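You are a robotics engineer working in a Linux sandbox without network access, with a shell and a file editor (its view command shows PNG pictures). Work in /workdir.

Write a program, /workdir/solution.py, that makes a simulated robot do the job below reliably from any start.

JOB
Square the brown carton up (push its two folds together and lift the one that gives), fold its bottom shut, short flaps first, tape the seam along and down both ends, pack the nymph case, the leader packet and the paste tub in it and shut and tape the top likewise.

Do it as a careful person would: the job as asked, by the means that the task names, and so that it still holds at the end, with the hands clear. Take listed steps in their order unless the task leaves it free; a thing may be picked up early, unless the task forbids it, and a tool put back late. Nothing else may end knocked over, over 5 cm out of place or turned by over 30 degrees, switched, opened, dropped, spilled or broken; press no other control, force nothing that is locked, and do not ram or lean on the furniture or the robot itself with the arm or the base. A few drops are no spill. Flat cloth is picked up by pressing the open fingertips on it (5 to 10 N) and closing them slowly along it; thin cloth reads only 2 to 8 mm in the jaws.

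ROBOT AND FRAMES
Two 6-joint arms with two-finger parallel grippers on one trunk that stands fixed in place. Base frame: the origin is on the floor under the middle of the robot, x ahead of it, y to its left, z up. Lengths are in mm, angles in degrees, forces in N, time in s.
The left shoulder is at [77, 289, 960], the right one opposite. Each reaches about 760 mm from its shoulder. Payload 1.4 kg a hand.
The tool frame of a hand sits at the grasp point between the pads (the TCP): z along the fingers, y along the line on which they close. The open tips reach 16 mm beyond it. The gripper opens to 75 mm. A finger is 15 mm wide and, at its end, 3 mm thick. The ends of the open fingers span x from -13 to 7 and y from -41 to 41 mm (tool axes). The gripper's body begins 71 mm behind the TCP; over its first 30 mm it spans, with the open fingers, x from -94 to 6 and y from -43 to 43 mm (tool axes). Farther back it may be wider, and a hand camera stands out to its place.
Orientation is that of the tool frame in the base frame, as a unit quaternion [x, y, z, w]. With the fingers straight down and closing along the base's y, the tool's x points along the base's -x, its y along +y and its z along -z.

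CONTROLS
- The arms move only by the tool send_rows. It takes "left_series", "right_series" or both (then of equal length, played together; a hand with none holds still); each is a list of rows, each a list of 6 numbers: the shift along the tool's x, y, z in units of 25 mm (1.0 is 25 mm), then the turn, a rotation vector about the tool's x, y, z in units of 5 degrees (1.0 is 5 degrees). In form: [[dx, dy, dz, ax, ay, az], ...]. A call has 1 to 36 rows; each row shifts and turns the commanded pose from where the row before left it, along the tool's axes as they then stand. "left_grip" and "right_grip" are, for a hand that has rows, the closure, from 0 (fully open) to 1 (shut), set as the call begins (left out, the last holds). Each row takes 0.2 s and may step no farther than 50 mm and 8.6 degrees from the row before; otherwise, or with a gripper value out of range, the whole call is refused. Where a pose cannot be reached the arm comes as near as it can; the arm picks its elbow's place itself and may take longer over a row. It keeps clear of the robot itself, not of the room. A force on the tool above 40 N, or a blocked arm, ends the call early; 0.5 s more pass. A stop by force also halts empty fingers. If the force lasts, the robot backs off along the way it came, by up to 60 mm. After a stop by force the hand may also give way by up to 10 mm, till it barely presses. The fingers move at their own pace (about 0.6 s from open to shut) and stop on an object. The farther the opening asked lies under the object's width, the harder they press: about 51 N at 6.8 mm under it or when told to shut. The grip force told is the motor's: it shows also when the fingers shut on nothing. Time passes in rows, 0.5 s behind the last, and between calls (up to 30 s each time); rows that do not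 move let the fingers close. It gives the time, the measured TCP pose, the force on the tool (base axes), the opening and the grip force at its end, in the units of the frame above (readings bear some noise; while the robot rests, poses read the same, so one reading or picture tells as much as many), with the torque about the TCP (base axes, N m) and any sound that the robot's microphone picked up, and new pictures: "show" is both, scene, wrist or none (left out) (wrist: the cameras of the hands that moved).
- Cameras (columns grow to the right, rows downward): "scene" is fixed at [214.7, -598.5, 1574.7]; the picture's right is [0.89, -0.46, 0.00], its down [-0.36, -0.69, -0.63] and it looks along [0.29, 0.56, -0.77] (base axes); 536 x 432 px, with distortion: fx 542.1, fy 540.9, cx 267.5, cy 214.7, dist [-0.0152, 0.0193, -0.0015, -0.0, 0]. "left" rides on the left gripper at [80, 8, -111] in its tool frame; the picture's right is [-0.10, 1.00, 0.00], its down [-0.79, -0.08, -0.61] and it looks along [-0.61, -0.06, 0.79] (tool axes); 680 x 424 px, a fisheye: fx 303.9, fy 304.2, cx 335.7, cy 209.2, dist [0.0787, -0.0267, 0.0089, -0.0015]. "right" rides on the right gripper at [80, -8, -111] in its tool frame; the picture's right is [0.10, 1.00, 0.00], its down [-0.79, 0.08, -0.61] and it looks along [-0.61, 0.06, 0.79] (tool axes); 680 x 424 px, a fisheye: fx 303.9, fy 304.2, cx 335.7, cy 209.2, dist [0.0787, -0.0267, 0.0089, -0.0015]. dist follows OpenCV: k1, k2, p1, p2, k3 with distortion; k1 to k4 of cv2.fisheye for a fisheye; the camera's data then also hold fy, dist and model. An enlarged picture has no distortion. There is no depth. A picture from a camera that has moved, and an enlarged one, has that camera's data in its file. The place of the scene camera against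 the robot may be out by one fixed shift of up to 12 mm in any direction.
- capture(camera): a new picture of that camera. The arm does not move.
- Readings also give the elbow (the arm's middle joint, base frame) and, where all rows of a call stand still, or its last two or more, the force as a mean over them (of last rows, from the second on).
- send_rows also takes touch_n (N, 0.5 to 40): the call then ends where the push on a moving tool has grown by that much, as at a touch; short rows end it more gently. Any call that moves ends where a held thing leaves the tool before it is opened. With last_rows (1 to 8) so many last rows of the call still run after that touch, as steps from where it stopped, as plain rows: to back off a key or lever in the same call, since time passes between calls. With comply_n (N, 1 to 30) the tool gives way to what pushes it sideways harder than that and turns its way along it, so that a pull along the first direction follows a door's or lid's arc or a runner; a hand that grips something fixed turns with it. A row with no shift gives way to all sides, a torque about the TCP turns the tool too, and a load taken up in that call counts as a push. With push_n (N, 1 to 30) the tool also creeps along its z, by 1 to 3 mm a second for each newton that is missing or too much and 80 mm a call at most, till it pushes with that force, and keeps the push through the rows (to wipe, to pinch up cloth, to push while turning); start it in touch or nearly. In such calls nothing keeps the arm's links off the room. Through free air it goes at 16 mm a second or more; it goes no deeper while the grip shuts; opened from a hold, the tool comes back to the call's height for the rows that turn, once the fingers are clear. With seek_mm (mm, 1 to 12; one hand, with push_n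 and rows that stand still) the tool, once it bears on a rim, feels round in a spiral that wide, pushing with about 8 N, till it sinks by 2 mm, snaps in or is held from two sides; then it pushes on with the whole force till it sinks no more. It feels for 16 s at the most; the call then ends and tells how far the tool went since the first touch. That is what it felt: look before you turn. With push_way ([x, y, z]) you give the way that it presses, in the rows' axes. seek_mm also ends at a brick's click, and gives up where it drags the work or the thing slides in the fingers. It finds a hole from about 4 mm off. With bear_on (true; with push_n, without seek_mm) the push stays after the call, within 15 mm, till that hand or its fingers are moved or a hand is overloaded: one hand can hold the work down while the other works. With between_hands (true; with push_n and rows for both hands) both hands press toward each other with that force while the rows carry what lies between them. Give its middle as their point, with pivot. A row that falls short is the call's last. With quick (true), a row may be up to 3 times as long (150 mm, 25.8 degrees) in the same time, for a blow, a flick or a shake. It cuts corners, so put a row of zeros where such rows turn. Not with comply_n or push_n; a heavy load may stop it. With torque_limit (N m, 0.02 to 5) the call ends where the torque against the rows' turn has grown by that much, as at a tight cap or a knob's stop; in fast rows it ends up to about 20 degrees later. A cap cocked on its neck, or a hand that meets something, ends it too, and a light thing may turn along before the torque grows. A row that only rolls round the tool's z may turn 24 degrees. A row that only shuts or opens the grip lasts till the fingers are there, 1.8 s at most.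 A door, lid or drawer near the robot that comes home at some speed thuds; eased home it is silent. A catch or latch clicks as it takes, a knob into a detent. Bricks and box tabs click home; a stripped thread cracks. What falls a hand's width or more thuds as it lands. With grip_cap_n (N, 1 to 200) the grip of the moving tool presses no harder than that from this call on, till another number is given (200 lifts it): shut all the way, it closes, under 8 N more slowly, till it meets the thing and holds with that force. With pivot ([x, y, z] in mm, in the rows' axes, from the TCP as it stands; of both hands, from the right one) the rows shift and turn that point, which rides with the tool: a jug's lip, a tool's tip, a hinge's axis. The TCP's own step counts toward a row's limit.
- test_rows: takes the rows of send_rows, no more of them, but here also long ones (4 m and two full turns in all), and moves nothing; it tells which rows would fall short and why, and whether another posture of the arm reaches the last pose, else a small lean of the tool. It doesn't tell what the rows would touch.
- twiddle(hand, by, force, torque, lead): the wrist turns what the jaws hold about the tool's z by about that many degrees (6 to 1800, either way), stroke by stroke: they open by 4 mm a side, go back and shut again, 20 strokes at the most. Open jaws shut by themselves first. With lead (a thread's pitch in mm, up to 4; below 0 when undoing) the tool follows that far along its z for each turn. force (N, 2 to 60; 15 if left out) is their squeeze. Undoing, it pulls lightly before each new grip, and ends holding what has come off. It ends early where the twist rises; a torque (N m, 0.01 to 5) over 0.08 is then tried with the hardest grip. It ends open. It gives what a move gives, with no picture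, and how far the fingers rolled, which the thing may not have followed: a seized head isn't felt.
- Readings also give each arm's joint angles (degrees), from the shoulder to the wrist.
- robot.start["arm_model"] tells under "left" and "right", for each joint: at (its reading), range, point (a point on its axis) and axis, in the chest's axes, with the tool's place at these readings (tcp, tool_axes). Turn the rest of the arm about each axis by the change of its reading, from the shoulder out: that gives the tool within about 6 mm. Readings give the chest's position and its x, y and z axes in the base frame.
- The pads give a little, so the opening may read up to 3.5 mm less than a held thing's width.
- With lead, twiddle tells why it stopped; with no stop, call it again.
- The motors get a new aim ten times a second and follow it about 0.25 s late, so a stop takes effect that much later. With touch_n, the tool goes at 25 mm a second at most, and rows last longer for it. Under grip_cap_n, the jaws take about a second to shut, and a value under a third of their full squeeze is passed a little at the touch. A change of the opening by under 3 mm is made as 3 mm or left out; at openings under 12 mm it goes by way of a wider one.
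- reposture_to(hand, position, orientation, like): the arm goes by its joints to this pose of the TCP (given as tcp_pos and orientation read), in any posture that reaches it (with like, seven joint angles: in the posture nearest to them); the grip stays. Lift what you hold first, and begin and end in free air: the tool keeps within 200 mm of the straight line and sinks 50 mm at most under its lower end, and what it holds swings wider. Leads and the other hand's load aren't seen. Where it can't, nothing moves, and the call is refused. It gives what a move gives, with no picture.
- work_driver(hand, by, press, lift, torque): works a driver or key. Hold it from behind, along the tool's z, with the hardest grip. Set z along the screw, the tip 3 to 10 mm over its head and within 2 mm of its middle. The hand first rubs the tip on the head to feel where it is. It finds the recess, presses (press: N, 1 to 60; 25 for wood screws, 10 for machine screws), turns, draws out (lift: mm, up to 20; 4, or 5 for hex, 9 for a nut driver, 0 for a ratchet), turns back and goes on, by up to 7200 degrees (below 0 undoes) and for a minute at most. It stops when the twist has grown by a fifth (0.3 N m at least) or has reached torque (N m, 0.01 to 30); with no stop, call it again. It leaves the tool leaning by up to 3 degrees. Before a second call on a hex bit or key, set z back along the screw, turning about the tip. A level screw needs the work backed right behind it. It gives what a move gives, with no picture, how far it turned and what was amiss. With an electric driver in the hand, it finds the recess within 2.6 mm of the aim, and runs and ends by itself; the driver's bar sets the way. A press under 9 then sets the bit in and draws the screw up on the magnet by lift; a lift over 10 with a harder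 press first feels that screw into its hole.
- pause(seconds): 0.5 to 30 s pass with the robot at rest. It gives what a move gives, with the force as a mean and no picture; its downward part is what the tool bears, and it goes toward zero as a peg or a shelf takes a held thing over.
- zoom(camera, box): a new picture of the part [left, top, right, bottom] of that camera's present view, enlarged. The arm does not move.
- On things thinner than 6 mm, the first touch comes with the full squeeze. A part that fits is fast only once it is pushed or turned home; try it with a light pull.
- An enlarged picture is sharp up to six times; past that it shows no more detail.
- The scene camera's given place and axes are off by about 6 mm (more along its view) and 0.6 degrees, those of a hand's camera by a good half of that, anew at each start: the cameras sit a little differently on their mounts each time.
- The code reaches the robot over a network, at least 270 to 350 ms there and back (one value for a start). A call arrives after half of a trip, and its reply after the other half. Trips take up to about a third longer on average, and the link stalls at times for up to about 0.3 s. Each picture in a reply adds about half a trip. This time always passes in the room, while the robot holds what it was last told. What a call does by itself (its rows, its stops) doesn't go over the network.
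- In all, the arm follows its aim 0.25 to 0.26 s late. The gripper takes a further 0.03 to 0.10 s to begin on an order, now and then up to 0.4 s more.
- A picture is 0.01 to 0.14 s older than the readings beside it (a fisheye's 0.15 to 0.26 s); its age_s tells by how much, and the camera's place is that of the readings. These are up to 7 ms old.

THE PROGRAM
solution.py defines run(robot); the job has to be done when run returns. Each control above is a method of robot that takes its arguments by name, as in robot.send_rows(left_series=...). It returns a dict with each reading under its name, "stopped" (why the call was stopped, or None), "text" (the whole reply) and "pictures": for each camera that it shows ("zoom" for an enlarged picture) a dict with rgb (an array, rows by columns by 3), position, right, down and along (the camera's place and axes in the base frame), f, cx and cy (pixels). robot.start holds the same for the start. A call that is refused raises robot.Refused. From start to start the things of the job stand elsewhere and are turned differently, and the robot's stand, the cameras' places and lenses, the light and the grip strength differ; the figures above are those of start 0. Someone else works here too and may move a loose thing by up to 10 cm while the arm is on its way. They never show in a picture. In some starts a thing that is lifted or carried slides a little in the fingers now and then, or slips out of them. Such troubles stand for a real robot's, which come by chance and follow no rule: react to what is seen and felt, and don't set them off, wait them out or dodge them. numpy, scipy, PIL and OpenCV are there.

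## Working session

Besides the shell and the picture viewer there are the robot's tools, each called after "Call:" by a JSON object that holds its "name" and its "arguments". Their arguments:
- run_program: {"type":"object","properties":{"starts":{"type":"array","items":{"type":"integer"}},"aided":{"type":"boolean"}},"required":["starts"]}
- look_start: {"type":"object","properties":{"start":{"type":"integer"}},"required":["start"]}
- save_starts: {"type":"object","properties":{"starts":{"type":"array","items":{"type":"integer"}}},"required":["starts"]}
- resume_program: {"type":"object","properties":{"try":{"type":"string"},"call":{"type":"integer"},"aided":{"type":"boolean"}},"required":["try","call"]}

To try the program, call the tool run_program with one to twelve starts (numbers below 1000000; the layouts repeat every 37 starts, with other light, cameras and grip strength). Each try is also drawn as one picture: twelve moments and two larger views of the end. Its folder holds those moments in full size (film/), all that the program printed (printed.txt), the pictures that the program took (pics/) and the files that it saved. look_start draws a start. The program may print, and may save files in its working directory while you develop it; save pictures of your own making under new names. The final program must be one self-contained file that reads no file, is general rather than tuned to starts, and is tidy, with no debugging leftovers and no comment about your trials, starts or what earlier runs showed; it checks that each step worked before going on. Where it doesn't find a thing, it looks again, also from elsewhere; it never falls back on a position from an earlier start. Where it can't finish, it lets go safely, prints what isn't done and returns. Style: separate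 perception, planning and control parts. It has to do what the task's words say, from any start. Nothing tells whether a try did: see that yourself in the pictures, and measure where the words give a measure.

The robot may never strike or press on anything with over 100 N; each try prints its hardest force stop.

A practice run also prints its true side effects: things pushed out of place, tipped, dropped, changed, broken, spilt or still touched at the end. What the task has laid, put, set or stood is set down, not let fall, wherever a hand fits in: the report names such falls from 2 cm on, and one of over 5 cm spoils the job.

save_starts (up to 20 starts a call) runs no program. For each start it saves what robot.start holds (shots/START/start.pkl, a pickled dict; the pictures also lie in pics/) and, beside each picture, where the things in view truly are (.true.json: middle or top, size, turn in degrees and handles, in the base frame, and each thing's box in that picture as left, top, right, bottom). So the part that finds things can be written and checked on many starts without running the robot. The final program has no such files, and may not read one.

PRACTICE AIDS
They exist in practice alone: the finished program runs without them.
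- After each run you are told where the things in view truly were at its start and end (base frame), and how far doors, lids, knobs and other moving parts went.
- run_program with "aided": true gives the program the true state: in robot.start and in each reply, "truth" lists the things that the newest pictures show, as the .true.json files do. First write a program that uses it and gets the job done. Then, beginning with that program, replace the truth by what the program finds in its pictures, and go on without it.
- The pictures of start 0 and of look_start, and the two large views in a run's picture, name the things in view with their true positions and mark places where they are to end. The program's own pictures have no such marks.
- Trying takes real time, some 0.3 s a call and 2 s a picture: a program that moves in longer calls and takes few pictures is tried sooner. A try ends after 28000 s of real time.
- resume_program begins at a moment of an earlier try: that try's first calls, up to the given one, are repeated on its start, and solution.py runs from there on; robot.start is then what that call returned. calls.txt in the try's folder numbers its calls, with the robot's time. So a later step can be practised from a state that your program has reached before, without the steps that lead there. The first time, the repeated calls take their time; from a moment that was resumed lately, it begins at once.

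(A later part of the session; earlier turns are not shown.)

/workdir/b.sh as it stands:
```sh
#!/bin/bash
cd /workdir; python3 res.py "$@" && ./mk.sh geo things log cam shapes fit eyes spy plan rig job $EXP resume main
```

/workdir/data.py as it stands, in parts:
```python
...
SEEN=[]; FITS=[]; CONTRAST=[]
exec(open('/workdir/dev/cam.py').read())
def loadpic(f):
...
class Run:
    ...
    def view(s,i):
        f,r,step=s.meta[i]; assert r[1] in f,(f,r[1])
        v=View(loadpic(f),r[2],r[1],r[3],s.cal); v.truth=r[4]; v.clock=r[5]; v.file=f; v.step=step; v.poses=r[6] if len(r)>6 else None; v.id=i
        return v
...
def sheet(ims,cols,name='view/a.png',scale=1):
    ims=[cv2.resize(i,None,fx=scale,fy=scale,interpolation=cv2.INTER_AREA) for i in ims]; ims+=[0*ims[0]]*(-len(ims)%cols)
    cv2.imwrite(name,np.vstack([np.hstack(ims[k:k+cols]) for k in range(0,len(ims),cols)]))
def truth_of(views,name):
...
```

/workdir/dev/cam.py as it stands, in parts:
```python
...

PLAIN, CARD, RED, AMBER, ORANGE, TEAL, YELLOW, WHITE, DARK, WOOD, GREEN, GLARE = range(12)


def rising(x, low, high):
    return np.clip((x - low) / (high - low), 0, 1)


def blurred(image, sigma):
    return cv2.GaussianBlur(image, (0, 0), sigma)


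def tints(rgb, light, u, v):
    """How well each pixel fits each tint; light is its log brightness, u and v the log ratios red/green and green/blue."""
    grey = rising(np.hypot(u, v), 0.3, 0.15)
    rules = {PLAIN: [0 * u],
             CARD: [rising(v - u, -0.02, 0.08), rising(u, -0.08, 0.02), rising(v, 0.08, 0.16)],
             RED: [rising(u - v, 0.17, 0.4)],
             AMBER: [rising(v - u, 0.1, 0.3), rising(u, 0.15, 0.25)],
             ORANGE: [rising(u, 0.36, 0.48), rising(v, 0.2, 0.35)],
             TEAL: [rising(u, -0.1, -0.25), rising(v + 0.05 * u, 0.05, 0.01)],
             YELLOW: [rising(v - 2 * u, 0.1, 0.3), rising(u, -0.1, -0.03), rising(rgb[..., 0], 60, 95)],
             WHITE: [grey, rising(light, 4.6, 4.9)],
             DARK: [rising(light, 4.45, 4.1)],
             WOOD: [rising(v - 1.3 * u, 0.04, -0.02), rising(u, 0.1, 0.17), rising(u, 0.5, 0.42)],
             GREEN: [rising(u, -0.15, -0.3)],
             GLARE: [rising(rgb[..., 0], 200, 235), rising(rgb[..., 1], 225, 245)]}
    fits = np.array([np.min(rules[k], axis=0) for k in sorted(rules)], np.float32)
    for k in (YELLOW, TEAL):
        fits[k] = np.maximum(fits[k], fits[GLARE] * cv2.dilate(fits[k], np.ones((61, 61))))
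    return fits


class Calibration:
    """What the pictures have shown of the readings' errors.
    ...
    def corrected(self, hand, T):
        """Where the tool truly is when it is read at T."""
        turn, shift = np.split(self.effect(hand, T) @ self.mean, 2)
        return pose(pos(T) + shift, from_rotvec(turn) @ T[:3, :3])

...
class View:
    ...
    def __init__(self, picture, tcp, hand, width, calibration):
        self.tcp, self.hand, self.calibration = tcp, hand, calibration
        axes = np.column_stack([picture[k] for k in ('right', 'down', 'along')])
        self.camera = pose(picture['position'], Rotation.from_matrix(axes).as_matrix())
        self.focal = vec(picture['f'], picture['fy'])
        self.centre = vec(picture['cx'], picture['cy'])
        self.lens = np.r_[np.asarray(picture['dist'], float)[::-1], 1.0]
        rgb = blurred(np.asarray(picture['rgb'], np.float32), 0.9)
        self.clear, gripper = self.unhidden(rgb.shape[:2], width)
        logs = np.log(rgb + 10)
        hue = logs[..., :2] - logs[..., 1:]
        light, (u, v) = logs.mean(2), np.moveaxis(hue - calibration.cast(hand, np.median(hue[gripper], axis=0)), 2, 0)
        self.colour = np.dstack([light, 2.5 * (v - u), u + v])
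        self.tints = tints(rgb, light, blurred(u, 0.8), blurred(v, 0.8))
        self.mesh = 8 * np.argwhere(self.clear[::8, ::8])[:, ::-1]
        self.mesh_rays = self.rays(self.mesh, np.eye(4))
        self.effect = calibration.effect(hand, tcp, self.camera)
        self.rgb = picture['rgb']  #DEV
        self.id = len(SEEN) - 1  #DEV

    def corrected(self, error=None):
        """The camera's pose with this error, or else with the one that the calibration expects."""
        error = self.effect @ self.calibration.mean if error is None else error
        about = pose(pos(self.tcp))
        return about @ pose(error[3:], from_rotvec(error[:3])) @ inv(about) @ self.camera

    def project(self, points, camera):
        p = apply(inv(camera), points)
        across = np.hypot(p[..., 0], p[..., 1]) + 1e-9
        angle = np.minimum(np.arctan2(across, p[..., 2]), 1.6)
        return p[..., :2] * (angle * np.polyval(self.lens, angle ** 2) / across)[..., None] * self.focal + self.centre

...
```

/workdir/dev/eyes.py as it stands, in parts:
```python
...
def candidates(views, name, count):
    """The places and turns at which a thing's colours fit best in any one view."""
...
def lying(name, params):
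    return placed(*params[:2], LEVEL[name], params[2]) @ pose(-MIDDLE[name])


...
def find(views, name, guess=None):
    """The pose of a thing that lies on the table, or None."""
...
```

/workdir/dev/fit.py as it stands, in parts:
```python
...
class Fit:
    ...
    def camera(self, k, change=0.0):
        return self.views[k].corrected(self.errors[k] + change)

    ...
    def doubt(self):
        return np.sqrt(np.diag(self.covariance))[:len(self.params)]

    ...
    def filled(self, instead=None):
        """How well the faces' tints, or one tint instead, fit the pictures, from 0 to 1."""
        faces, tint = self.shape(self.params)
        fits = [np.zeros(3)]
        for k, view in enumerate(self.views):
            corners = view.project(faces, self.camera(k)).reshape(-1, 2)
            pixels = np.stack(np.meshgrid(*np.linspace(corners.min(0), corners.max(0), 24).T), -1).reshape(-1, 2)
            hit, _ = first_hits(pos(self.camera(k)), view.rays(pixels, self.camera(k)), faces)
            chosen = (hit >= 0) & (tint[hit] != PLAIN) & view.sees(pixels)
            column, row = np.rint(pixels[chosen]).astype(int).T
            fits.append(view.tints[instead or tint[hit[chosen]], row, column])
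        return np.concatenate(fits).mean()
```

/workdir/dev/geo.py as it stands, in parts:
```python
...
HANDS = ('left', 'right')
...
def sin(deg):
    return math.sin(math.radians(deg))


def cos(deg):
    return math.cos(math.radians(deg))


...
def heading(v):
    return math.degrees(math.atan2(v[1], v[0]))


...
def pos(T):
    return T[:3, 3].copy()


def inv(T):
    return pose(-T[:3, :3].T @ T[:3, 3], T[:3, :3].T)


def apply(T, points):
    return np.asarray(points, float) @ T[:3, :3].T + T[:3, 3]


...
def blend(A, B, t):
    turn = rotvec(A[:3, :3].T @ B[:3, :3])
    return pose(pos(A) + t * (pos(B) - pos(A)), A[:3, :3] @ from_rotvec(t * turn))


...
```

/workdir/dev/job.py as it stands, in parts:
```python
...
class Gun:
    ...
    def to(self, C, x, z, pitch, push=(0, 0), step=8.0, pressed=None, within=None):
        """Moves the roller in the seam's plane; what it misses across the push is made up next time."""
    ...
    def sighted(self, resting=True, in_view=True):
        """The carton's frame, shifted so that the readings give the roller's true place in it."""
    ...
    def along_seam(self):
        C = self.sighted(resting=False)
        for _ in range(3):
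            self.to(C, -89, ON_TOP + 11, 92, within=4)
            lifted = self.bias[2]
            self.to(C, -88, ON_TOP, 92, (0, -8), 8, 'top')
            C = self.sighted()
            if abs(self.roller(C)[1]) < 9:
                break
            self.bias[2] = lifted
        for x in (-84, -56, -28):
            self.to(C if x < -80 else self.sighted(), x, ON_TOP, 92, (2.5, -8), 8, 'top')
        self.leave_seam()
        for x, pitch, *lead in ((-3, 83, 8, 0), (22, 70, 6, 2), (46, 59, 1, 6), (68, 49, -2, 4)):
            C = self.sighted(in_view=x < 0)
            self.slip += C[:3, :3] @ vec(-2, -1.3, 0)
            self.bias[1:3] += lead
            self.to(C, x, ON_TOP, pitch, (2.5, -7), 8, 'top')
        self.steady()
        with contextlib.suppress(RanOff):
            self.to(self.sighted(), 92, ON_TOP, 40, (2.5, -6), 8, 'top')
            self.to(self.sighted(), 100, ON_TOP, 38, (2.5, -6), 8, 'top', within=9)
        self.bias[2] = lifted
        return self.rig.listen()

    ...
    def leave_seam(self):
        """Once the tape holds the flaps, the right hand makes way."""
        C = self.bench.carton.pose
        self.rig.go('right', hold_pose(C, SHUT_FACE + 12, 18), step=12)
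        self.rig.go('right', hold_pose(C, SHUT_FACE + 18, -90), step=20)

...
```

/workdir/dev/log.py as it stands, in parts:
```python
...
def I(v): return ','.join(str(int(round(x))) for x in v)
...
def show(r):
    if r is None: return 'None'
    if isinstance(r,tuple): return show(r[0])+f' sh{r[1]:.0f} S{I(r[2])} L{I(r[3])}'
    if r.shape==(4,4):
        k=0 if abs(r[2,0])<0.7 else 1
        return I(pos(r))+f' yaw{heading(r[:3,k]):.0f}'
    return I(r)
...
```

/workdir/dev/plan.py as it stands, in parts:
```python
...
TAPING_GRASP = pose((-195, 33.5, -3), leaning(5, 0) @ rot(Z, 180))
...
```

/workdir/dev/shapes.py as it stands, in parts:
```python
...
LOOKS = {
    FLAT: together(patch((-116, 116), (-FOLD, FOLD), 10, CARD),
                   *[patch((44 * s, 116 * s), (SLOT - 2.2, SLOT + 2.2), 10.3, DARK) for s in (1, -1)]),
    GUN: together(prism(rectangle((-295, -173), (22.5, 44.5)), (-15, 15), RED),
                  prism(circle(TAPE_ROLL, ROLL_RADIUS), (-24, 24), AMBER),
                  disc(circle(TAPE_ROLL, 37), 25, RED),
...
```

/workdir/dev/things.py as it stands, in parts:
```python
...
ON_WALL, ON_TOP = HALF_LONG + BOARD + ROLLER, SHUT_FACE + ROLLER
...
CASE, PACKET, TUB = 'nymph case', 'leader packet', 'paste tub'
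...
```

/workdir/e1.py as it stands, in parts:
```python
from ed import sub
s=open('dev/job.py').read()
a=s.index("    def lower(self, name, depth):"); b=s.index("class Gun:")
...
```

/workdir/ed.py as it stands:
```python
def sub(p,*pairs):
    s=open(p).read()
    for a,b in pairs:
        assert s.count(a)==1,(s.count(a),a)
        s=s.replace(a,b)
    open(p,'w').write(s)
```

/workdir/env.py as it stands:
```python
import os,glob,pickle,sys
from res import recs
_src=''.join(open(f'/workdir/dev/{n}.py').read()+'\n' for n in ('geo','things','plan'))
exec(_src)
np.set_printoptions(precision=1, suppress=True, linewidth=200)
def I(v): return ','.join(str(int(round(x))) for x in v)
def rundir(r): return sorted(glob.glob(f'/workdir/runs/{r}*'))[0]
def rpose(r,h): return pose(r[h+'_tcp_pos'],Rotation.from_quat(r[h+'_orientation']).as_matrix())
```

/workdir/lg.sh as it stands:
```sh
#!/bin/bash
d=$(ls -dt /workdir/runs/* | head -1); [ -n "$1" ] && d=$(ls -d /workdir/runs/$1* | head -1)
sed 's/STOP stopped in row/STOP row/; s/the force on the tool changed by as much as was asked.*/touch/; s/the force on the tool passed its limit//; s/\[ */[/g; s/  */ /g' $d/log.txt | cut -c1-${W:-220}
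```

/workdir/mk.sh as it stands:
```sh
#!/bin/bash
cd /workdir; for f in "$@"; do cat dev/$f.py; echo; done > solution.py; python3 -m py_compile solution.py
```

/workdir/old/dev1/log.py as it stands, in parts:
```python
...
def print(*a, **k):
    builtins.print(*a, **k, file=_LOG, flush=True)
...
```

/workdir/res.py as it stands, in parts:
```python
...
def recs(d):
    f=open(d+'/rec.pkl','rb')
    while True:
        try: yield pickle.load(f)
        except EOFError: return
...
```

View /workdir/view/a.png

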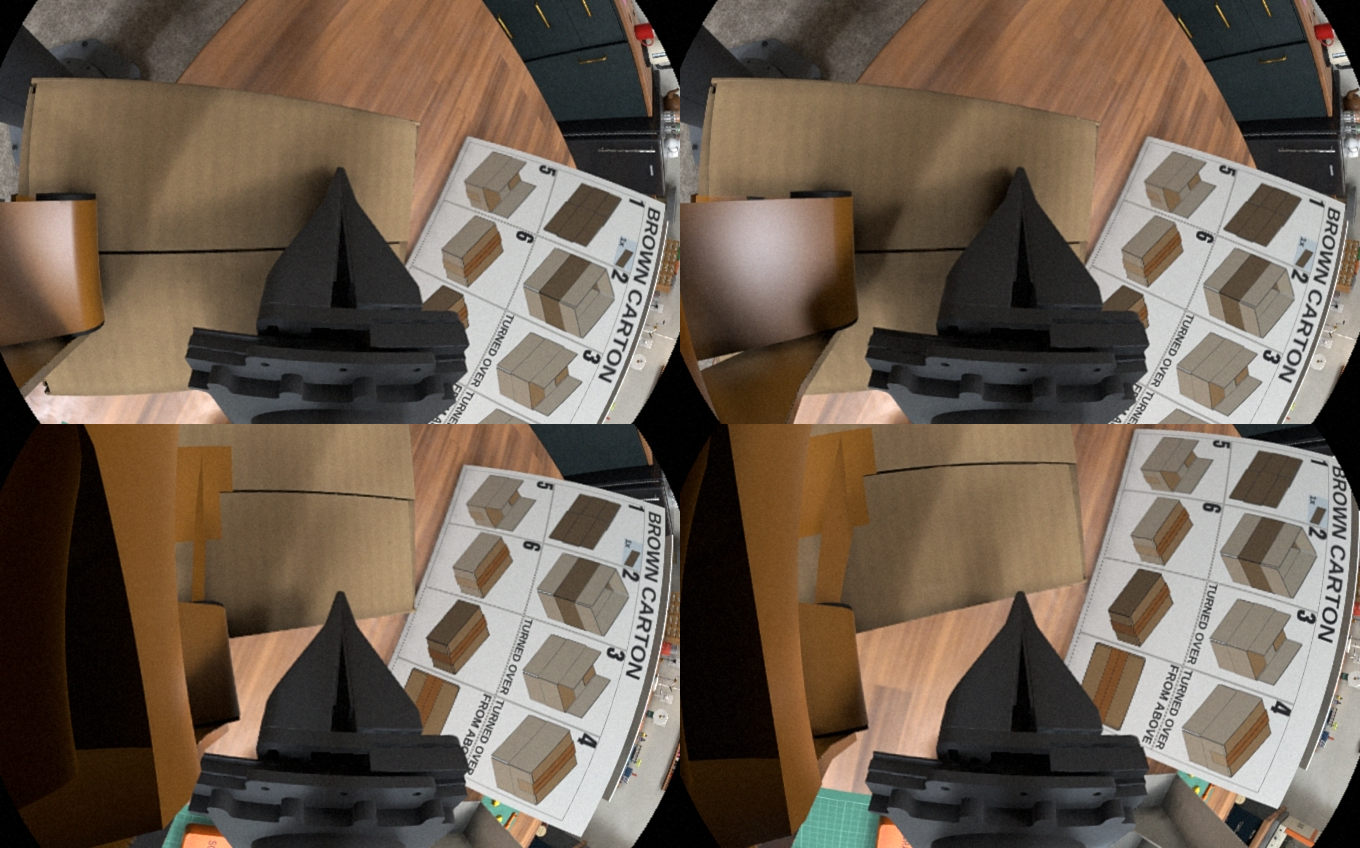

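```bash
cd /workdir && export OMP_NUM_THREADS=1 && cat > clr2.py <<'E'
# clearance of the gun to the right hand as it leaves the seam
from data import *
def seg(a,b,n=12): return np.linspace(a,b,n)
body=np.array([(x,y,z) for x in np.linspace(-94,6,6) for y in (-43,43) for z in (-71,-86,-101)])
camp=np.array([(x,-8+y,-111+z) for x in (20,40,60,80,92) for y in (-20,20) for z in (-15,12)])
web=np.array([(x,y,z) for x,y in seg((0,-12),(-100,6)) for z in (-24,-12,0,12,24)]+[(-107.5+54*cos(a),60+54*sin(a),z) for a in range(-150,-60,10) for z in (-24,-12,0,12,24)])
for n in sys.argv[1:]:
    d=rundir(n); C=None; cal=Calibration()
    S=[r[1] for r in recs(d) if r[0]=='state']
    cal.mean=S[-1]['cal'][0]; prev=None; k=0
    for r in recs(d):
        if r[0]=='call' and r[1] in('fit_carton','follow') and r[4] is not None: C=r[4][0]
        if r[0]=='move':
            if r[3]=='leave_seam' and prev[3]=='leave_seam':
                U=inv(C)@cal.corrected('left',rpose(prev[2],'left'))@inv(TAPING_GRASP)
                A,B=(inv(C)@cal.corrected('right',rpose(q[2],'right')) for q in (prev,r)); A0=inv(C)@cal.corrected('right',rpose(pp[2],'right'))
                W=apply(U,web); out=[]
                for P in (body,camp):
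                    best=(1e9,)
                    for t,T in [(-1,A0)]+[(t,blend(A,B,t)) for t in np.linspace(0,0.6,7)]:
                        Q=apply(T,P); D=np.linalg.norm(Q[:,None]-W[None],axis=2); i,j=np.unravel_index(D.argmin(),D.shape)
                        if D.min()<best[0]: best=(D.min(),t,Q[i],Q[i]-W[j])
                    out.append(f'{best[0]:.0f} t{best[1]:.1f} at {I(best[2])} v{I(best[3])}')
                print(n[4:],round(C[0,3]),'roller',I(pos(U)),round(heading((-U[0,0],-U[2,0]))),'| body',out[0],'| cam',out[1],'F',I(C[:3,:3].T@r[2]['right_force']))
            pp,prev=prev,r
E
python3 clr2.py 095_start{9,13,15,21,24,27,33,35} 094_start{71,8,31}; W=170 ./lg.sh 095_start35 | grep -B3 -A5 'leave_seam' | grep 'roller\|leave_seam' | cut -c1-100 | tail -18
```

```text
start9 392 roller -26,2,59 97 | body 10 t-1.0 at -24,-10,123 v10,0,1 | cam 21 t-1.0 at -31,14,187 v21,-1,5 F -5,2,-1
start9 400 roller -30,9,63 97 | body 9 t-1.0 at -26,-12,121 v8,3,3 | cam 20 t-1.0 at -33,11,185 v18,1,7 F -4,1,0
start13 383 roller -29,9,61 93 | body 2 t-1.0 at -22,-14,90 v1,0,2 | cam 3 t-1.0 at -36,36,151 v3,2,0 F -3,1,0
start13 373 roller -30,8,59 93 | body 4 t-1.0 at -26,-5,99 v1,-1,4 | cam 3 t-1.0 at -41,-3,163 v1,1,-2 F -4,1,0
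start15 413 roller -23,-1,60 90 | body 4 t-1.0 at -24,-23,138 v1,1,-4 | cam 10 t-1.0 at -24,11,189 v9,-2,4 F -2,1,0
start15 409 roller -26,-3,55 90 | body 9 t-1.0 at -19,-24,136 v9,-1,-2 | cam 17 t-1.0 at -16,23,165 v16,-2,3 F -4,0,0
start21 410 roller -15,-3,58 98 | body 5 t-1.0 at -20,-16,124 v4,-1,3 | cam 20 t-1.0 at -20,-10,178 v19,4,5 F -4,1,0
start21 406 roller -21,4,57 97 | body 7 t-1.0 at -18,-8,110 v7,1,-1 | cam 21 t-1.0 at -21,-11,176 v21,-2,4 F -4,1,0
start24 416 roller -13,0,56 93 | body 5 t-1.0 at -12,-24,96 v-4,0,3 | cam 3 t-1.0 at -22,-25,161 v2,0,-2 F -5,1,0
start24 414 roller -17,-2,54 94 | body 1 t0.0 at -22,-25,128 v1,0,0 | cam 3 t-1.0 at -28,-12,169 v3,-1,-2 F -3,2,0
start27 390 roller -16,-14,56 94 | body 5 t0.0 at -21,-36,147 v3,3,1 | cam 3 t-1.0 at -30,-12,172 v0,3,0 F -5,1,0
start27 384 roller -16,-15,55 94 | body 2 t0.0 at -23,-37,139 v0,0,2 | cam 3 t-1.0 at -32,-1,180 v2,-2,1 F -4,0,0
start33 452 roller -14,1,57 94 | body 2 t-1.0 at -20,-11,120 v-2,0,0 | cam 7 t0.5 at -27,-27,185 v4,-5,3 F 3,-1,0
start33 443 roller -17,-3,55 94 | body 2 t-1.0 at -18,-13,118 v2,1,-1 | cam 8 t0.4 at -25,-22,176 v6,4,5 F 4,-1,-1
start35 447 roller -17,-7,55 88 | body 3 t0.0 at -12,-33,108 v0,-3,-2 | cam 2 t-1.0 at -25,5,145 v-1,0,1 F 5,23,3
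start35 458 roller -21,-2,55 88 | body 3 t0.0 at -18,-15,118 v-1,-3,0 | cam 1 t0.0 at -22,-1,162 v1,-1,0 F 7,22,3
start35 449 roller -21,-4,55 88 | body 1 t0.0 at -19,-14,119 v-1,1,0 | cam 2 t0.0 at -24,0,163 v-1,2,1 F 6,26,3
start35 456 roller -22,-3,56 88 | body 3 t0.0 at -16,-14,118 v2,-1,-3 | cam 3 t0.1 at -44,24,207 v-2,-1,2 F 7,19,1
start71 453 roller -13,-2,57 94 | body 3 t-1.0 at -19,-6,121 v-1,-3,1 | cam 3 t0.5 at -29,-27,182 v2,2,1 F 4,-1,0
start71 453 roller -16,-3,55 94 | body 5 t-1.0 at -14,-3,107 v4,1,-3 | cam 5 t0.6 at -35,-7,190 v4,0,2 F 3,-2,-1
start8 418 roller -19,-2,57 93 | body 4 t-1.0 at -23,-19,136 v3,0,-2 | cam 16 t-1.0 at -16,-20,167 v15,1,4 F -5,3,-1
start8 406 roller -23,-3,56 93 | body 4 t-1.0 at -20,-17,109 v3,1,0 | cam 17 t-1.0 at -19,-18,176 v16,5,4 F -4,1,0
start31 453 roller -15,-1,56 94 | body 3 t-1.0 at -22,-26,129 v-2,-2,0 | cam 3 t0.3 at -37,14,191 v2,0,2 F 4,-1,0
start31 441 roller -16,1,54 94 | body 4 t-1.0 at -15,-12,103 v0,-2,3 | cam 2 t0.2 at -30,-7,171 v1,2,0 F 4,-1,-1
#606 leave_seam r 482,55,925 d6,2,0 r1,-1,0 F-4,-2,0 w0 m34 
#608 leave_seam r 506,-33,927 d-6,15,-4 r-1,0,1 F-6,22,3 w0 m35 
 > roller pred -37,-5,60 seen - true -38,-72,63 [40 0.54 0.28]
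 > roller pred -38,-4,60 seen - true -52,-72,65 [262 0.85 0.91]
 > roller pred -40,1,60 seen -40,0,60 true -39,1,59 [159 0.68 0.51]
#754 leave_seam r 489,56,926 d5,2,1 r0,-1,-1 F-5,-2,-1 w0 m15 rip
#756 leave_seam r 516,-30,924 d-8,14,-8 r-2,1,1 F-6,22,3 w0 m34 rip
 > roller pred -42,2,60 seen - true -45,-62,62 [39 0.50 0.22]
 > roller pred -42,3,60 seen - true -59,-68,64 [407 0.80 0.97]
 > roller pred -39,4,60 seen -40,3,60 true -38,2,59 [170 0.65 0.48]
#926 leave_seam r 481,62,927 d4,2,2 r0,-1,0 F-5,-2,0 w0 m26 rip
#928 leave_seam r 508,-22,926 d-9,17,-5 r-1,0,1 F-8,26,3 w0 m35 rip
 > roller pred -35,-19,60 seen - true -39,-79,62 [10 0.44 0.14]
 > roller pred -37,3,60 seen -37,2,61 true -35,1,60 [160 0.65 0.47]
#1096 leave_seam r 488,65,925 d6,3,0 r0,-1,0 F2,2,0 w0 m12 
#1098 leave_seam r 517,-26,921 d-7,11,-10 r-2,1,1 F-5,20,1 w0 m32 
 > roller pred -33,-5,60 seen - true -43,-71,62 [78 0.56 0.86]
 > roller pred -29,1,60 seen - true -51,-67,62 [215 0.82 0.85]
```

```bash
cd /workdir && export OMP_NUM_THREADS=1 && cat > p.py <<'E'
from ed import sub
sub('dev/job.py',('''        for x in (-84, -56, -28):
            self.to(C if x < -80 else self.sighted(), x, ON_TOP, 92, (2.5, -8), 8, 'top')
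        self.leave_seam()
''','''        self.to(C, -84, ON_TOP, 92, (2.5, -8), 8, 'top')
        self.to(self.sighted(), -58, ON_TOP, 92, (2.5, -8), 8, 'top')
        C = self.sighted()
        self.leave_seam()
        self.to(C, -28, ON_TOP, 92, (2.5, -8), 8, 'top')
'''),('"""Once the tape holds the flaps, the right hand makes way."""','"""Once the roller holds the flaps, the right hand makes way, before the tape\'s sticky side comes near it."""'))
E
python3 p.py; cat > t3.py <<'E'
from data import *
ims=[]
for n,i,name in (('095_start15',6,PACKET),('095_start33',78,TUB),('095_start21',0,TUB),('094_start14',9,PACKET),('094_start8',0,TUB),('094_start8',14,PACKET)):
    R=Run(n)
    for k in range(0,i,3): R.view(k)
    c=[c for c in R.calls if c[0]=='find' and c[1][0]==i and c[2][0]==name][0]
    vs=[R.view(k) for k in c[1]]
    find(vs,*c[2]); f=FITS[0]; v=f.views[0]
    p=v.project(lying(name,f.params)[:3,3],f.camera(0)).astype(int)
    im=cv2.copyMakeBorder(v.rgb[:,:,::-1],60,60,60,60,0)[p[1]:p[1]+120,p[0]:p[0]+120]
    t=cv2.copyMakeBorder(np.uint8(255*v.tints[LOOKS[name][1][0]]),60,60,60,60,0)[p[1]:p[1]+120,p[0]:p[0]+120]
    ims+=[cv2.resize(np.vstack([im,np.dstack([t]*3)]),None,fx=1.8,fy=1.8)]
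    print(n,name,round(f.share,2),round(f.filled(),2),[tuple(int(c) for c in v.rgb[p[1]+dy,p[0]+dx]) for dx,dy in ((0,0),(6,0),(-6,5),(0,-8))])
sheet(ims,6)
E
python3 t3.py
```

```text
095_start15 leader packet 0.93 0.25 [(216, 215, 215), (215, 214, 214), (216, 215, 214), (212, 214, 213)]
095_start33 paste tub 0.89 0.46 [(224, 235, 240), (224, 233, 238), (224, 234, 238), (91, 75, 29)]
095_start21 paste tub 0.95 0.6 [(193, 180, 119), (206, 188, 107), (213, 199, 142), (70, 55, 38)]
094_start14 leader packet 0.91 0.4 [(232, 232, 229), (232, 232, 230), (196, 221, 221), (232, 231, 230)]
094_start8 paste tub 0.91 0.64 [(241, 239, 207), (231, 219, 168), (240, 238, 211), (145, 139, 135)]
094_start8 leader packet 0.91 0.63 [(212, 232, 230), (195, 227, 231), (231, 230, 229), (187, 230, 230)]
```

View /workdir/view/a.png

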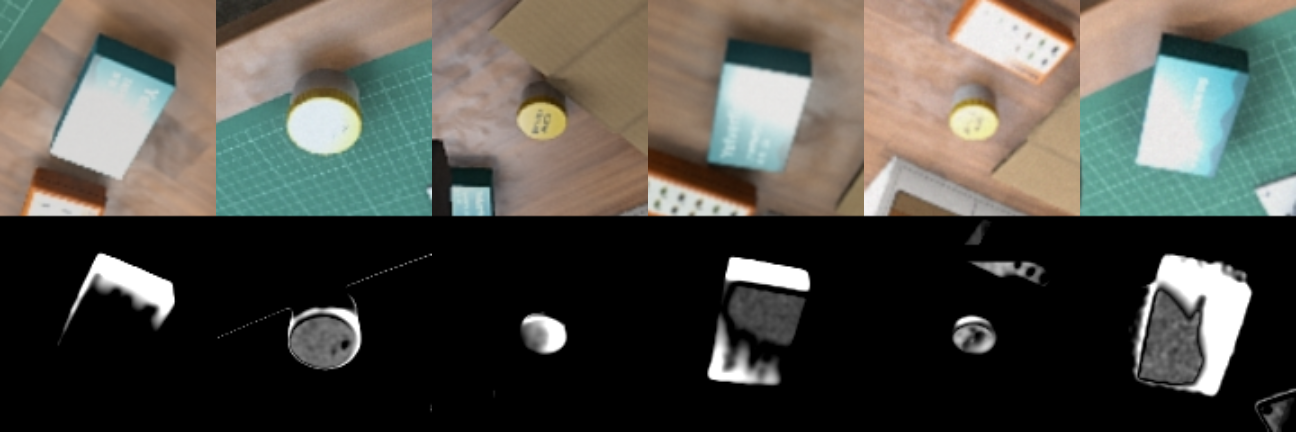

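```bash
cd /workdir && export OMP_NUM_THREADS=1 && cat > t4.py <<'E'
from data import *
for n in sorted(n for n in os.listdir('runs') if n[:3] in('094','095')):
    R=Run(n); out={h:[] for h in HANDS}
    for f,r,step in R.meta[:40]:
        rgb=blurred(np.float32(cv2.imread(f)[:,:,::-1]),0.9); out[r[1]].append(np.percentile(rgb.reshape(-1,3),99.95,axis=0))
    print(n,*[f"{h[0]} {I([o[1] for o in out[h][:4]])} max {I(np.max(out[h],0))} |" for h in HANDS])
E
python3 t4.py
```

```text
094_start12 l 208,180,230,175 max 219,230,237 | r 254,255,255,255 max 255,255,255 |
094_start14 l 254,224,225,211 max 255,254,250 | r 210,229,240,253 max 255,255,255 |
094_start23 l 253,245,252,243 max 254,253,253 | r 254,241,255,248 max 255,255,255 |
094_start31 l 223,231,232,245 max 251,247,247 | r 252,254,254,253 max 255,255,255 |
094_start4 l 212,249,224,232 max 255,255,254 | r 221,255,251,254 max 255,255,255 |
094_start5 l 249,253,246,250 max 255,255,255 | r 254,255,255,254 max 255,255,255 |
094_start71 l 254,250,255,255 max 255,255,255 | r 237,254,248,251 max 255,255,255 |
094_start8 l 255,255,255,250 max 254,255,255 | r 231,252,241,247 max 255,255,255 |
095_start13 l 204,211,207,169 max 235,227,229 | r 216,252,236,237 max 255,255,255 |
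095_start15 l 255,254,250,227 max 255,255,255 | r 242,242,255,221 max 255,255,255 |
095_start21 l 211,194,203,205 max 238,226,221 | r 255,255,254,254 max 255,255,255 |
095_start24 l 194,208,212,195 max 217,218,214 | r 252,243,255,241 max 255,255,255 |
095_start27 l 245,249,225,253 max 255,255,253 | r 254,255,253,253 max 255,255,255 |
095_start33 l 254,254,254,244 max 255,254,255 | r 219,237,237,232 max 243,250,254 |
095_start35 l 245,249,234,234 max 255,254,249 | r 248,242,241,255 max 255,255,255 |
095_start9 l 254,255,254,231 max 255,255,254 | r 238,254,254,255 max 255,255,255 |
```

```bash
cd /workdir && export OMP_NUM_THREADS=1 && cat > p.py <<'E'
from ed import sub
sub('dev/cam.py',('''    for k in (YELLOW, TEAL):
        fits[k] = np.maximum(fits[k], fits[GLARE] * cv2.dilate(fits[k], np.ones((61, 61))))
''','''    level = rgb / np.percentile(rgb[::2, ::2], 99.9, axis=(0, 1)).clip(200)
    washed_out = np.minimum(rising(level[..., 0], 0.78, 0.88), rising(level[..., 1], 0.88, 0.95))
    for k in (YELLOW, TEAL):
        fits[k] = np.maximum(fits[k], washed_out * cv2.dilate(fits[k], np.ones((61, 61))))
'''))
E
python3 p.py; python3 t3.py; cat > t5.py <<'E'
from data import *
for n in sys.argv[1:]:
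    R=Run(n); out=[]
    for fn,ids,args,res,step in R.calls:
        if fn=='find' and args[0] in(TUB,PACKET):
            vs=[R.view(k) for k in ids]; T=truth_of(vs,args[0])
            r=find(vs,args[0],None)
            ref=T if T is not None else res
            e='-' if r is None else '?' if ref is None else '%.0f'%np.linalg.norm((pos(r)-pos(ref))[:2])
            out.append(args[0][0]+e)
    print(n,*out,flush=True)
E
(python3 t5.py 094_start{12,14,23,31,4,5,71,8} > o1.txt &) ; python3 t5.py 095_start{9,13,15,21,24,27,33,35}; sleep 20; cat o1.txt
```

```text
095_start15 leader packet 0.93 0.78 [(216, 215, 215), (215, 214, 214), (216, 215, 214), (212, 214, 213)]
095_start33 paste tub 0.9 0.89 [(224, 235, 240), (224, 233, 238), (224, 234, 238), (91, 75, 29)]
095_start21 paste tub 0.95 0.77 [(201, 187, 119), (208, 190, 109), (213, 200, 142), (69, 55, 38)]
094_start14 leader packet 0.9 0.73 [(230, 231, 229), (231, 230, 229), (194, 219, 220), (232, 231, 231)]
094_start8 paste tub 0.91 0.82 [(239, 236, 213), (240, 234, 192), (240, 239, 208), (150, 139, 127)]
094_start8 leader packet 0.91 0.87 [(212, 232, 230), (195, 227, 231), (231, 230, 229), (187, 230, 230)]
095_start9 l8 p5 l8 l4 l4 l3 l5 l3 p4 p3
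095_start13 l16 p5 l10 l11 p4 p3
095_start15 l4 p8 l3 l3 l5 l1 p4 p3 p6 l5 l3 p7 p6
095_start21 l20 p19 l18 p13 l15 l1 l10 p9 p4 p3 l5 l3 p2 p1
095_start24 l5 p5 l3 l2 l5 p3 p1 p4 l3 l4 p5 p3
095_start27 l9 p7 p8 p7 p12 l13 l5 p14 p7
095_start33 l8 p5 p3 p3 p1 l2 l1 l2 l3 l2 p2 p4 p3
095_start35 l8 p8 l3 l3 l2
094_start12 l16 p9 p11 p6 p8 l10 l6 l8 l7 l4 p8 p4 p9 p5
094_start14 l16 p8 p6 p3 p7 l6 l6 l1 l6 l8 l6 p6 p3
094_start23 l1 p4 p3 p5 p5 l2 l2 l5 l6 l4 p5 p6
094_start31 l26 p22 l14 p12 l3 l6 l6 l4 l8 p6 p7 p5 p9 p8 p3 p9 l5 l2 p10 p4
094_start4 l12 p8 l9 l6 p9 p6 p8 p5
094_start5 l- p4 l2 p1 l2 l2 l4 l5 l4 l3 l2 l2 l2 l2 l1 l0 l2 l2 l2 l1 l2 l2 l2 l2 l2 l4
094_start71 l18 p11 l12 p6 p5 p4 p7 l8 l7 l10 l2 l6 l5 l5 p6 p8
```

```bash
cd /workdir && export OMP_NUM_THREADS=1 && cat > t6.py <<'E'
from data import *
R=Run('094_start5')
c=[c for c in R.calls if c[0]=='find' and c[2][0]==PACKET][0]
vs=[R.view(k) for k in c[1]]
print(candidates(vs,PACKET,6)); find(vs,PACKET)
print([(I(f.params),round(f.score),round(f.share,2),round(f.filled(),2),I(f.doubt())) for f in FITS],show(c[3]) if 0 else I(pos(c[3])))
E
python3 t6.py; ./b.sh 095_start35 4 9
```

```text
[(np.float64(495.0), np.float64(-150.0), np.float64(135.0)), (np.float64(555.0), np.float64(-245.0), np.float64(45.0)), (np.float64(495.0), np.float64(-420.0), np.float64(90.0)), (np.float64(515.0), np.float64(-205.0), np.float64(90.0)), (np.float64(490.0), np.float64(-365.0), np.float64(30.0)), (np.float64(355.0), np.float64(-650.0), np.float64(90.0))]
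[('463,-137,114', -49, np.float64(0.34), np.float64(0.0), '8,10,4'), ('568,-243,56', 100, np.float64(0.61), np.float64(0.42), '9,11,3'), ('536,-408,98', 176, np.float64(0.77), np.float64(0.0), '7,10,3')] 564,-211,744
095_start35 ['145', '330.4', 's', 'pause']
```

```bash
cd /workdir && export OMP_NUM_THREADS=1 && cat > p.py <<'E'
from ed import sub
sub('dev/cam.py',('''    level = rgb / np.percentile(rgb[::2, ::2], 99.9, axis=(0, 1)).clip(200)
    washed_out = np.minimum(rising(level[..., 0], 0.78, 0.88), rising(level[..., 1], 0.88, 0.95))
    for k in (YELLOW, TEAL):
        fits[k] = np.maximum(fits[k], washed_out * cv2.dilate(fits[k], np.ones((61, 61))))
    return fits
''','''    for k in GLOSSY:
        fits[k] = np.maximum(fits[k], fits[GLARE] * cv2.dilate(fits[k], np.ones((61, 61))))
    return fits


def washed_out(rgb):
    """How near each pixel is to the brightest that this picture shows."""
    level = rgb / np.percentile(rgb[::2, ::2], 99.9, axis=(0, 1)).clip(200)
    return np.minimum(rising(level[..., 0], 0.78, 0.88), rising(level[..., 1], 0.88, 0.95))
'''),("GREEN, GLARE = range(12)\n","GREEN, GLARE = range(12)\nGLOSSY = (YELLOW, TEAL)\n"),
('''        self.mesh = 8''','''        self.washed_out = washed_out(rgb)
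        self.mesh = 8'''))
sub('dev/fit.py',('''            fits.append(view.tints[instead or tint[hit[chosen]], row, column])
''','''            wanted = instead or tint[hit[chosen]]
            fits.append(np.maximum(view.tints[wanted, row, column], 0.7 * np.isin(wanted, GLOSSY) * view.washed_out[row, column]))
'''))
E
python3 p.py; python3 t3.py | cut -c1-40; (python3 t5.py 094_start{12,14,23,31,4,5,71,8} > o1.txt &) ; python3 t5.py 095_start{9,13,15,21,24,27,33,35}; sleep 20; cat o1.txt;  ./b.sh 095_start35 4 9
```

```text
095_start15 leader packet 0.93 0.65 [(21
095_start33 paste tub 0.9 0.67 [(224, 23
095_start21 paste tub 0.95 0.71 [(193, 1
094_start14 leader packet 0.91 0.6 [(232
094_start8 paste tub 0.91 0.72 [(241, 23
094_start8 leader packet 0.91 0.76 [(212
095_start9 l8 p5 l8 l4 l4 l2 l5 l2 p3 p3
095_start13 l16 p5 l10 l11 p3 p3
095_start15 l6 p7 l3 l4 l5 l3 p6 p3 p8 l6 l4 p8 p6
095_start21 l20 p- l20 p14 l16 l1 l10 p10 p4 p3 l5 l3 p2 p1
095_start24 l5 p6 l3 l2 l5 p3 p1 p4 l3 l4 p5 p3
095_start27 l9 p8 p8 p7 p13 l13 l5 p14 p8
095_start33 l8 p5 p4 p3 p1 l3 l3 l1 l0 l1 p- p1 p2
095_start35 l8 p8 l3 l3 l2
094_start12 l16 p9 p11 p6 p8 l10 l5 l7 l6 l3 p8 p4 p9 p5
094_start14 l16 p8 p6 p3 p7 l- l5 l1 l5 l8 l6 p6 p3
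094_start23 l1 p4 p3 p5 p5 l2 l2 l5 l6 l4 p5 p6
094_start31 l26 p22 l14 p12 l3 l6 l6 l4 l8 p6 p7 p5 p9 p8 p3 p9 l6 l2 p10 p4
094_start4 l12 p8 l9 l6 p9 p6 p8 p5
094_start5 l- p4 l2 p1 l2 l2 l3 l5 l4 l1 l2 l1 l1 l1 l1 l1 l1 l0 l1 l0 l2 l2 l2 l1 l2 l2
094_start71 l18 p11 l12 p6 p5 p4 p7 l8 l7 l10 l2 l6 l5 l5 p6 p8
095_start35 ['145', '330.4', 's', 'pause']
```

Call:
{"name": "resume_program", "arguments": {"try": "095_start35", "call": 145, "aided": true}}

```text
start 35: the program ran to its end; ended at 1267 s after 417 calls; force stops 0; side effects: none; picture: runs/096_start35/film.png
truly, at the start (base frame, mm): brown carton middle [456.0, 203.0, 732.0], turned -78.0 degrees; nymph case middle [584.0, -111.0, 743.0], turned -35.0 degrees; brown carton inside top [417.0, 195.0, 803.0], turned -78.0 degrees; leader packet middle [456.0, -172.0, 744.0], turned -152.0 degrees; paste tub middle [592.0, -225.0, 746.0], turned -179.0 degrees; brown carton left bottom flap middle [374.0, 216.0, 738.0], turned to 0.0 degrees (shut 90.0, open 0.0); brown carton front bottom flap middle [376.0, 186.0, 732.0], turned to 0.0 degrees (shut 90.0, open 0.0); brown carton left wall middle [450.0, 232.0, 738.0], turned to 2.0 degrees (shut 90.0, open 0.0); brown carton back bottom flap middle [405.0, 49.0, 741.0], turned to 0.0 degrees (shut 90.0, open 0.0); brown carton left top flap middle [525.0, 248.0, 738.0], turned to 0.0 degrees (shut 90.0, open 0.0); brown carton front top flap middle [535.0, 219.0, 732.0], turned to 0.0 degrees (shut 90.0, open 0.0); brown carton back wall middle [484.0, 66.0, 741.0], turned to 178.0 degrees (shut 90.0, open 0.0); brown carton right bottom flap middle [415.0, 21.0, 734.0], turned to -0.0 degrees (shut 90.0, open 0.0);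 brown carton right wall middle [491.0, 36.0, 734.0], turned to 2.0 degrees (shut 90.0, open 0.0); brown carton back top flap middle [564.0, 82.0, 741.0], turned to 0.0 degrees (shut 90.0, open 0.0); spool nut middle [560.0, -555.0, 775.0], turned -90.0 degrees
truly, at the end (base frame, mm): brown carton middle [412.0, 81.0, 777.0], turned 30.0 degrees; brown carton inside top [448.0, 19.0, 738.0], turned 30.0 degrees; scrap tray middle [560.0, -355.0, 741.0], turned -87.0 degrees; spool nut middle [560.0, -555.0, 775.0], turned -90.0 degrees; brown carton front top flap middle [430.0, 50.0, 823.0], turned to 90.5 degrees (shut 90.0, open 0.0); red tape gun middle [579.0, 431.0, 759.0], turned 14.0 degrees; reel spool middle [560.0, -555.0, 759.0], turned -130.0 degrees; brown carton left wall middle [363.0, -31.0, 777.0], turned to 87.2 degrees (shut 90.0, open 0.0); brown carton left top flap middle [393.0, -11.0, 813.0], turned to 99.3 degrees (shut 90.0, open 0.0); reel frame middle [566.0, -555.0, 754.0], turned -90.0 degrees
truly, parts that move: brown carton left bottom flap turns from 90 (shut) to 0 (open) degrees: 0 at the start, 0 to 161.3 on the way, 94.9 at the end; brown carton front bottom flap turns from 90 (shut) to 0 (open) degrees: 0 at the start, -2.1 to 90.6 on the way, 90 at the end; brown carton left wall turns from 90 (shut) to 0 (open) degrees: 2 at the start, 2 to 135 on the way, 87.2 at the end; brown carton back bottom flap turns from 90 (shut) to 0 (open) degrees: 0 at the start, -17.2 to 90.5 on the way, 90 at the end; brown carton left top flap turns from 90 (shut) to 0 (open) degrees: 0 at the start, 0 to 163.4 on the way, 99.3 at the end; brown carton front top flap turns from 90 (shut) to 0 (open) degrees: 0 at the start, -13.3 to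 90.6 on the way, 90.5 at the end; brown carton back wall turns from 90 (shut) to 0 (open) degrees: 178 at the start, 45 to 178 on the way, 92.8 at the end; brown carton right bottom flap turns from 90 (shut) to 0 (open) degrees: -0 at the start, -0 to 159.4 on the way, 93 at the end
```

```bash
cd /workdir && export OMP_NUM_THREADS=1 && cat >> t6.py <<'E'
ims=[]
for v in vs:
    if v.hand=='right': ims+=[v.rgb[:,:,::-1].copy(),np.dstack([np.uint8(255*v.tints[TEAL])]*3)]
sheet(ims,2,scale=0.8)
print({h:[np.round(c,2).tolist() for c in cs] for h,cs in R.cal.casts.items()})
E
python3 t6.py | tail -1 | cut -c1-600; W=170 ./lg.sh 096_start35 | grep 'roller\|leave_seam\|^tape' | cut -c1-100 | head -22; python3 clr2.py 096_start35
```

```text
{'left': [[0.029999999329447746, 0.03999999910593033], [0.009999999776482582, 0.009999999776482582], [0.0, -0.0]], 'right': [[-0.09000000357627869, -0.07999999821186066], [-0.07000000029802322, -0.05999999865889549], [-0.07999999821186066, -0.07999999821186066]]}
 > roller pred -88,5,103 seen - true -93,6,99 [511 0.90 0.94]
 > roller pred -79,-2,83 seen -85,3,81 true -84,1,79 [254 0.91 0.63]
 > roller pred -94,10,69 seen -94,12,68 true -92,8,66 [224 0.90 0.58]
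 > roller pred -91,2,60 seen -89,0,61 true -88,-2,59 [239 0.92 0.39]
 > roller pred -70,0,60 seen -72,-1,61 true -71,-4,59 [216 0.68 0.21]
 > roller pred -42,1,60 seen - true -42,-1,59 [165 0.61 0.41]
#602 leave_seam r 478,56,925 d4,3,0 r0,-1,-1 F-2,-1,0 w0 m34 
#604 leave_seam r 514,-43,926 d2,3,-5 r0,0,-1 F4,1,-1 w0 m36 
 > roller pred -20,-3,60 seen - true -20,-6,59 [17 0.27 0.17]
 > roller pred 8,2,60 seen - true 10,0,59 [368 0.91 0.95]
 > roller pred 33,1,60 seen - true 35,-1,60 [335 0.84 0.93]
 > roller pred 48,1,60 seen - true 51,1,60 [332 0.83 0.93]
 > roller pred 62,-2,60 seen 72,2,61 true 69,-2,59 [271 0.80 0.78]
 > roller pred 83,2,60 seen 85,2,61 true 80,0,60 [315 0.82 0.83]
tape [True True True]
tape seen [100. 100. 83.] ['88,103', '93,109', '22,40']
 > roller pred -94,8,101 seen - true -98,8,100 [576 0.96 0.94]
 > roller pred -76,-2,81 seen -82,0,84 true -81,-1,82 [247 0.92 0.62]
 > roller pred -96,4,69 seen -94,6,67 true -89,5,65 [233 0.91 0.53]
 > roller pred -86,2,60 seen -86,0,62 true -84,-1,59 [210 0.92 0.33]
 > roller pred -70,1,60 seen -71,1,61 true -69,-1,58 [250 0.72 0.17]
 > roller pred -44,4,60 seen - true -44,4,59 [138 0.45 0.26]
start35 445 roller -37,-5,57 90 | body 7 t-1.0 at -33,-22,124 v3,6,3 | cam 6 t-1.0 at -39,10,176 v5,2,2 F 4,-1,-1
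start35 451 roller -38,1,54 90 | body 9 t-1.0 at -30,-25,123 v7,-3,5 | cam 5 t0.6 at -42,-20,179 v4,2,-2 F 4,-1,-2
```

View /workdir/view/a.png

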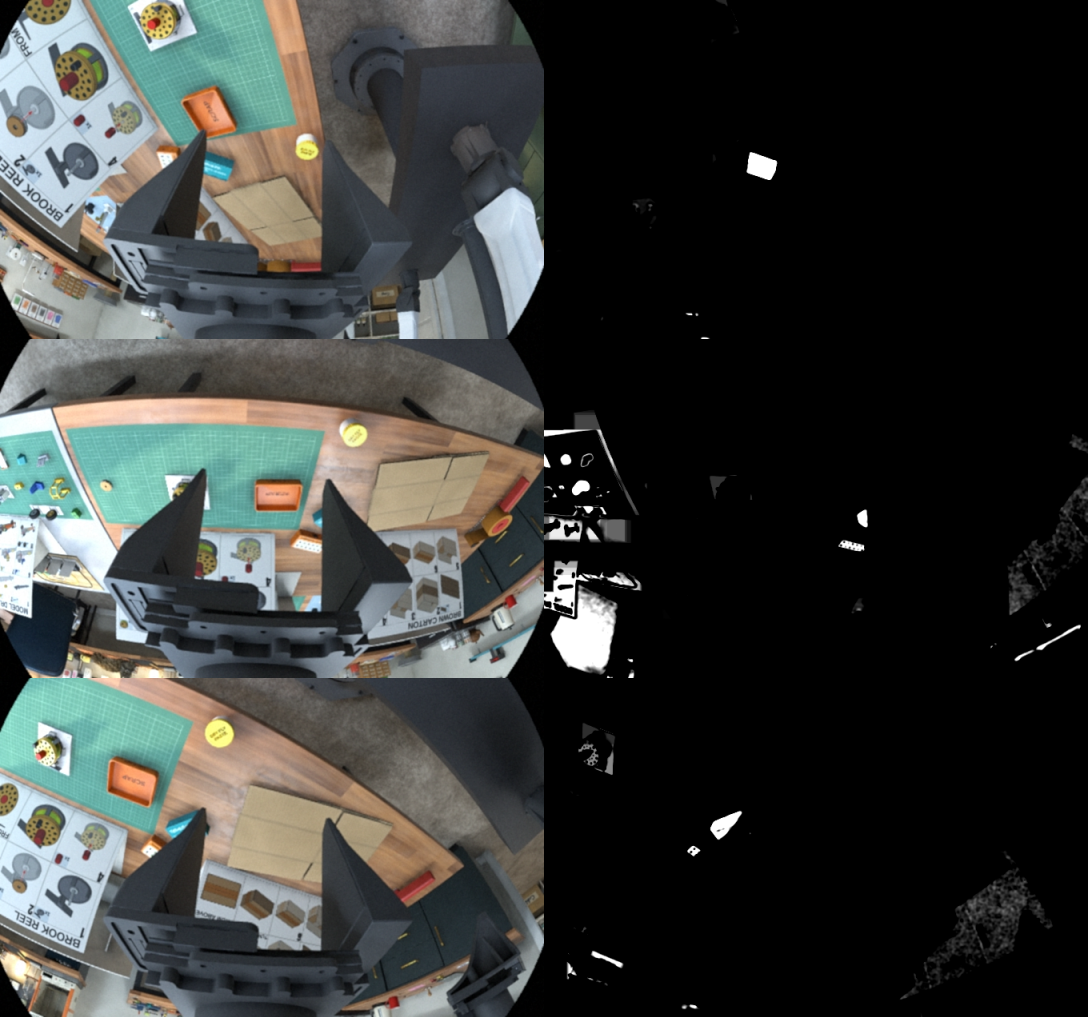

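```bash
cd /workdir && for r in runs/09[45]_start*; do W=170 ./lg.sh $(basename $r) | grep 'roller\|leave_seam' | awk '/leave_seam/{f=1;next} f==1{print $4,$6,$8,$9,$10; f=0}'; done | head -34 | paste - - 
```

```text
-20,-2,60 - -21,-2,59 [45 0.49	-21,-6,60 - -22,-8,58 [44 0.43
-15,1,60 - -9,-2,60 [46 0.49	-17,-3,60 - -15,-5,58 [50 0.51
-18,0,60 - -15,-1,59 [50 0.49	-19,-1,60 - -19,-3,58 [70 0.67
-20,-3,60 - -16,-7,60 [29 0.33	-18,-3,60 - -15,-4,58 [36 0.50
-29,0,61 - -32,1,59 [58 0.43	-19,0,60 - -19,-1,59 [58 0.50
-22,-1,60 - -21,0,58 [50 0.50	-18,-4,60 - -15,-1,59 [38 0.45
-18,-7,60 - -17,-7,58 [65 0.59	-19,0,60 - -17,-1,59 [47 0.44
-20,2,60 - -21,0,59 [56 0.56	-23,-4,60 - -22,-1,60 [36 0.44
-24,-2,60 - -25,0,58 [33 0.42	-21,0,60 - -23,-3,59 [47 0.47
-19,-4,60 - -24,-6,58 [52 0.45	-14,-4,60 - -11,-9,59 [54 0.60
-18,-2,60 - -16,-6,58 [63 0.52	-17,-2,60 - -13,-1,59 [53 0.47
-17,-5,60 - -18,-6,58 [64 0.55	-23,0,60 - -20,-1,59 [30 0.44
-21,-5,60 - -20,-7,58 [30 0.47	-17,-1,60 - -16,-3,59 [54 0.46
-17,-3,60 - -18,-3,58 [41 0.39	-37,-5,60 - -38,-72,63 [40 0.54
-42,2,60 - -45,-62,62 [39 0.50	-35,-19,60 - -39,-79,62 [10 0.44
-33,-5,60 - -43,-71,62 [78 0.56	-18,-4,60 - -20,-3,59 [45 0.47
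-17,-1,60 - -21,0,59 [54 0.59	
```

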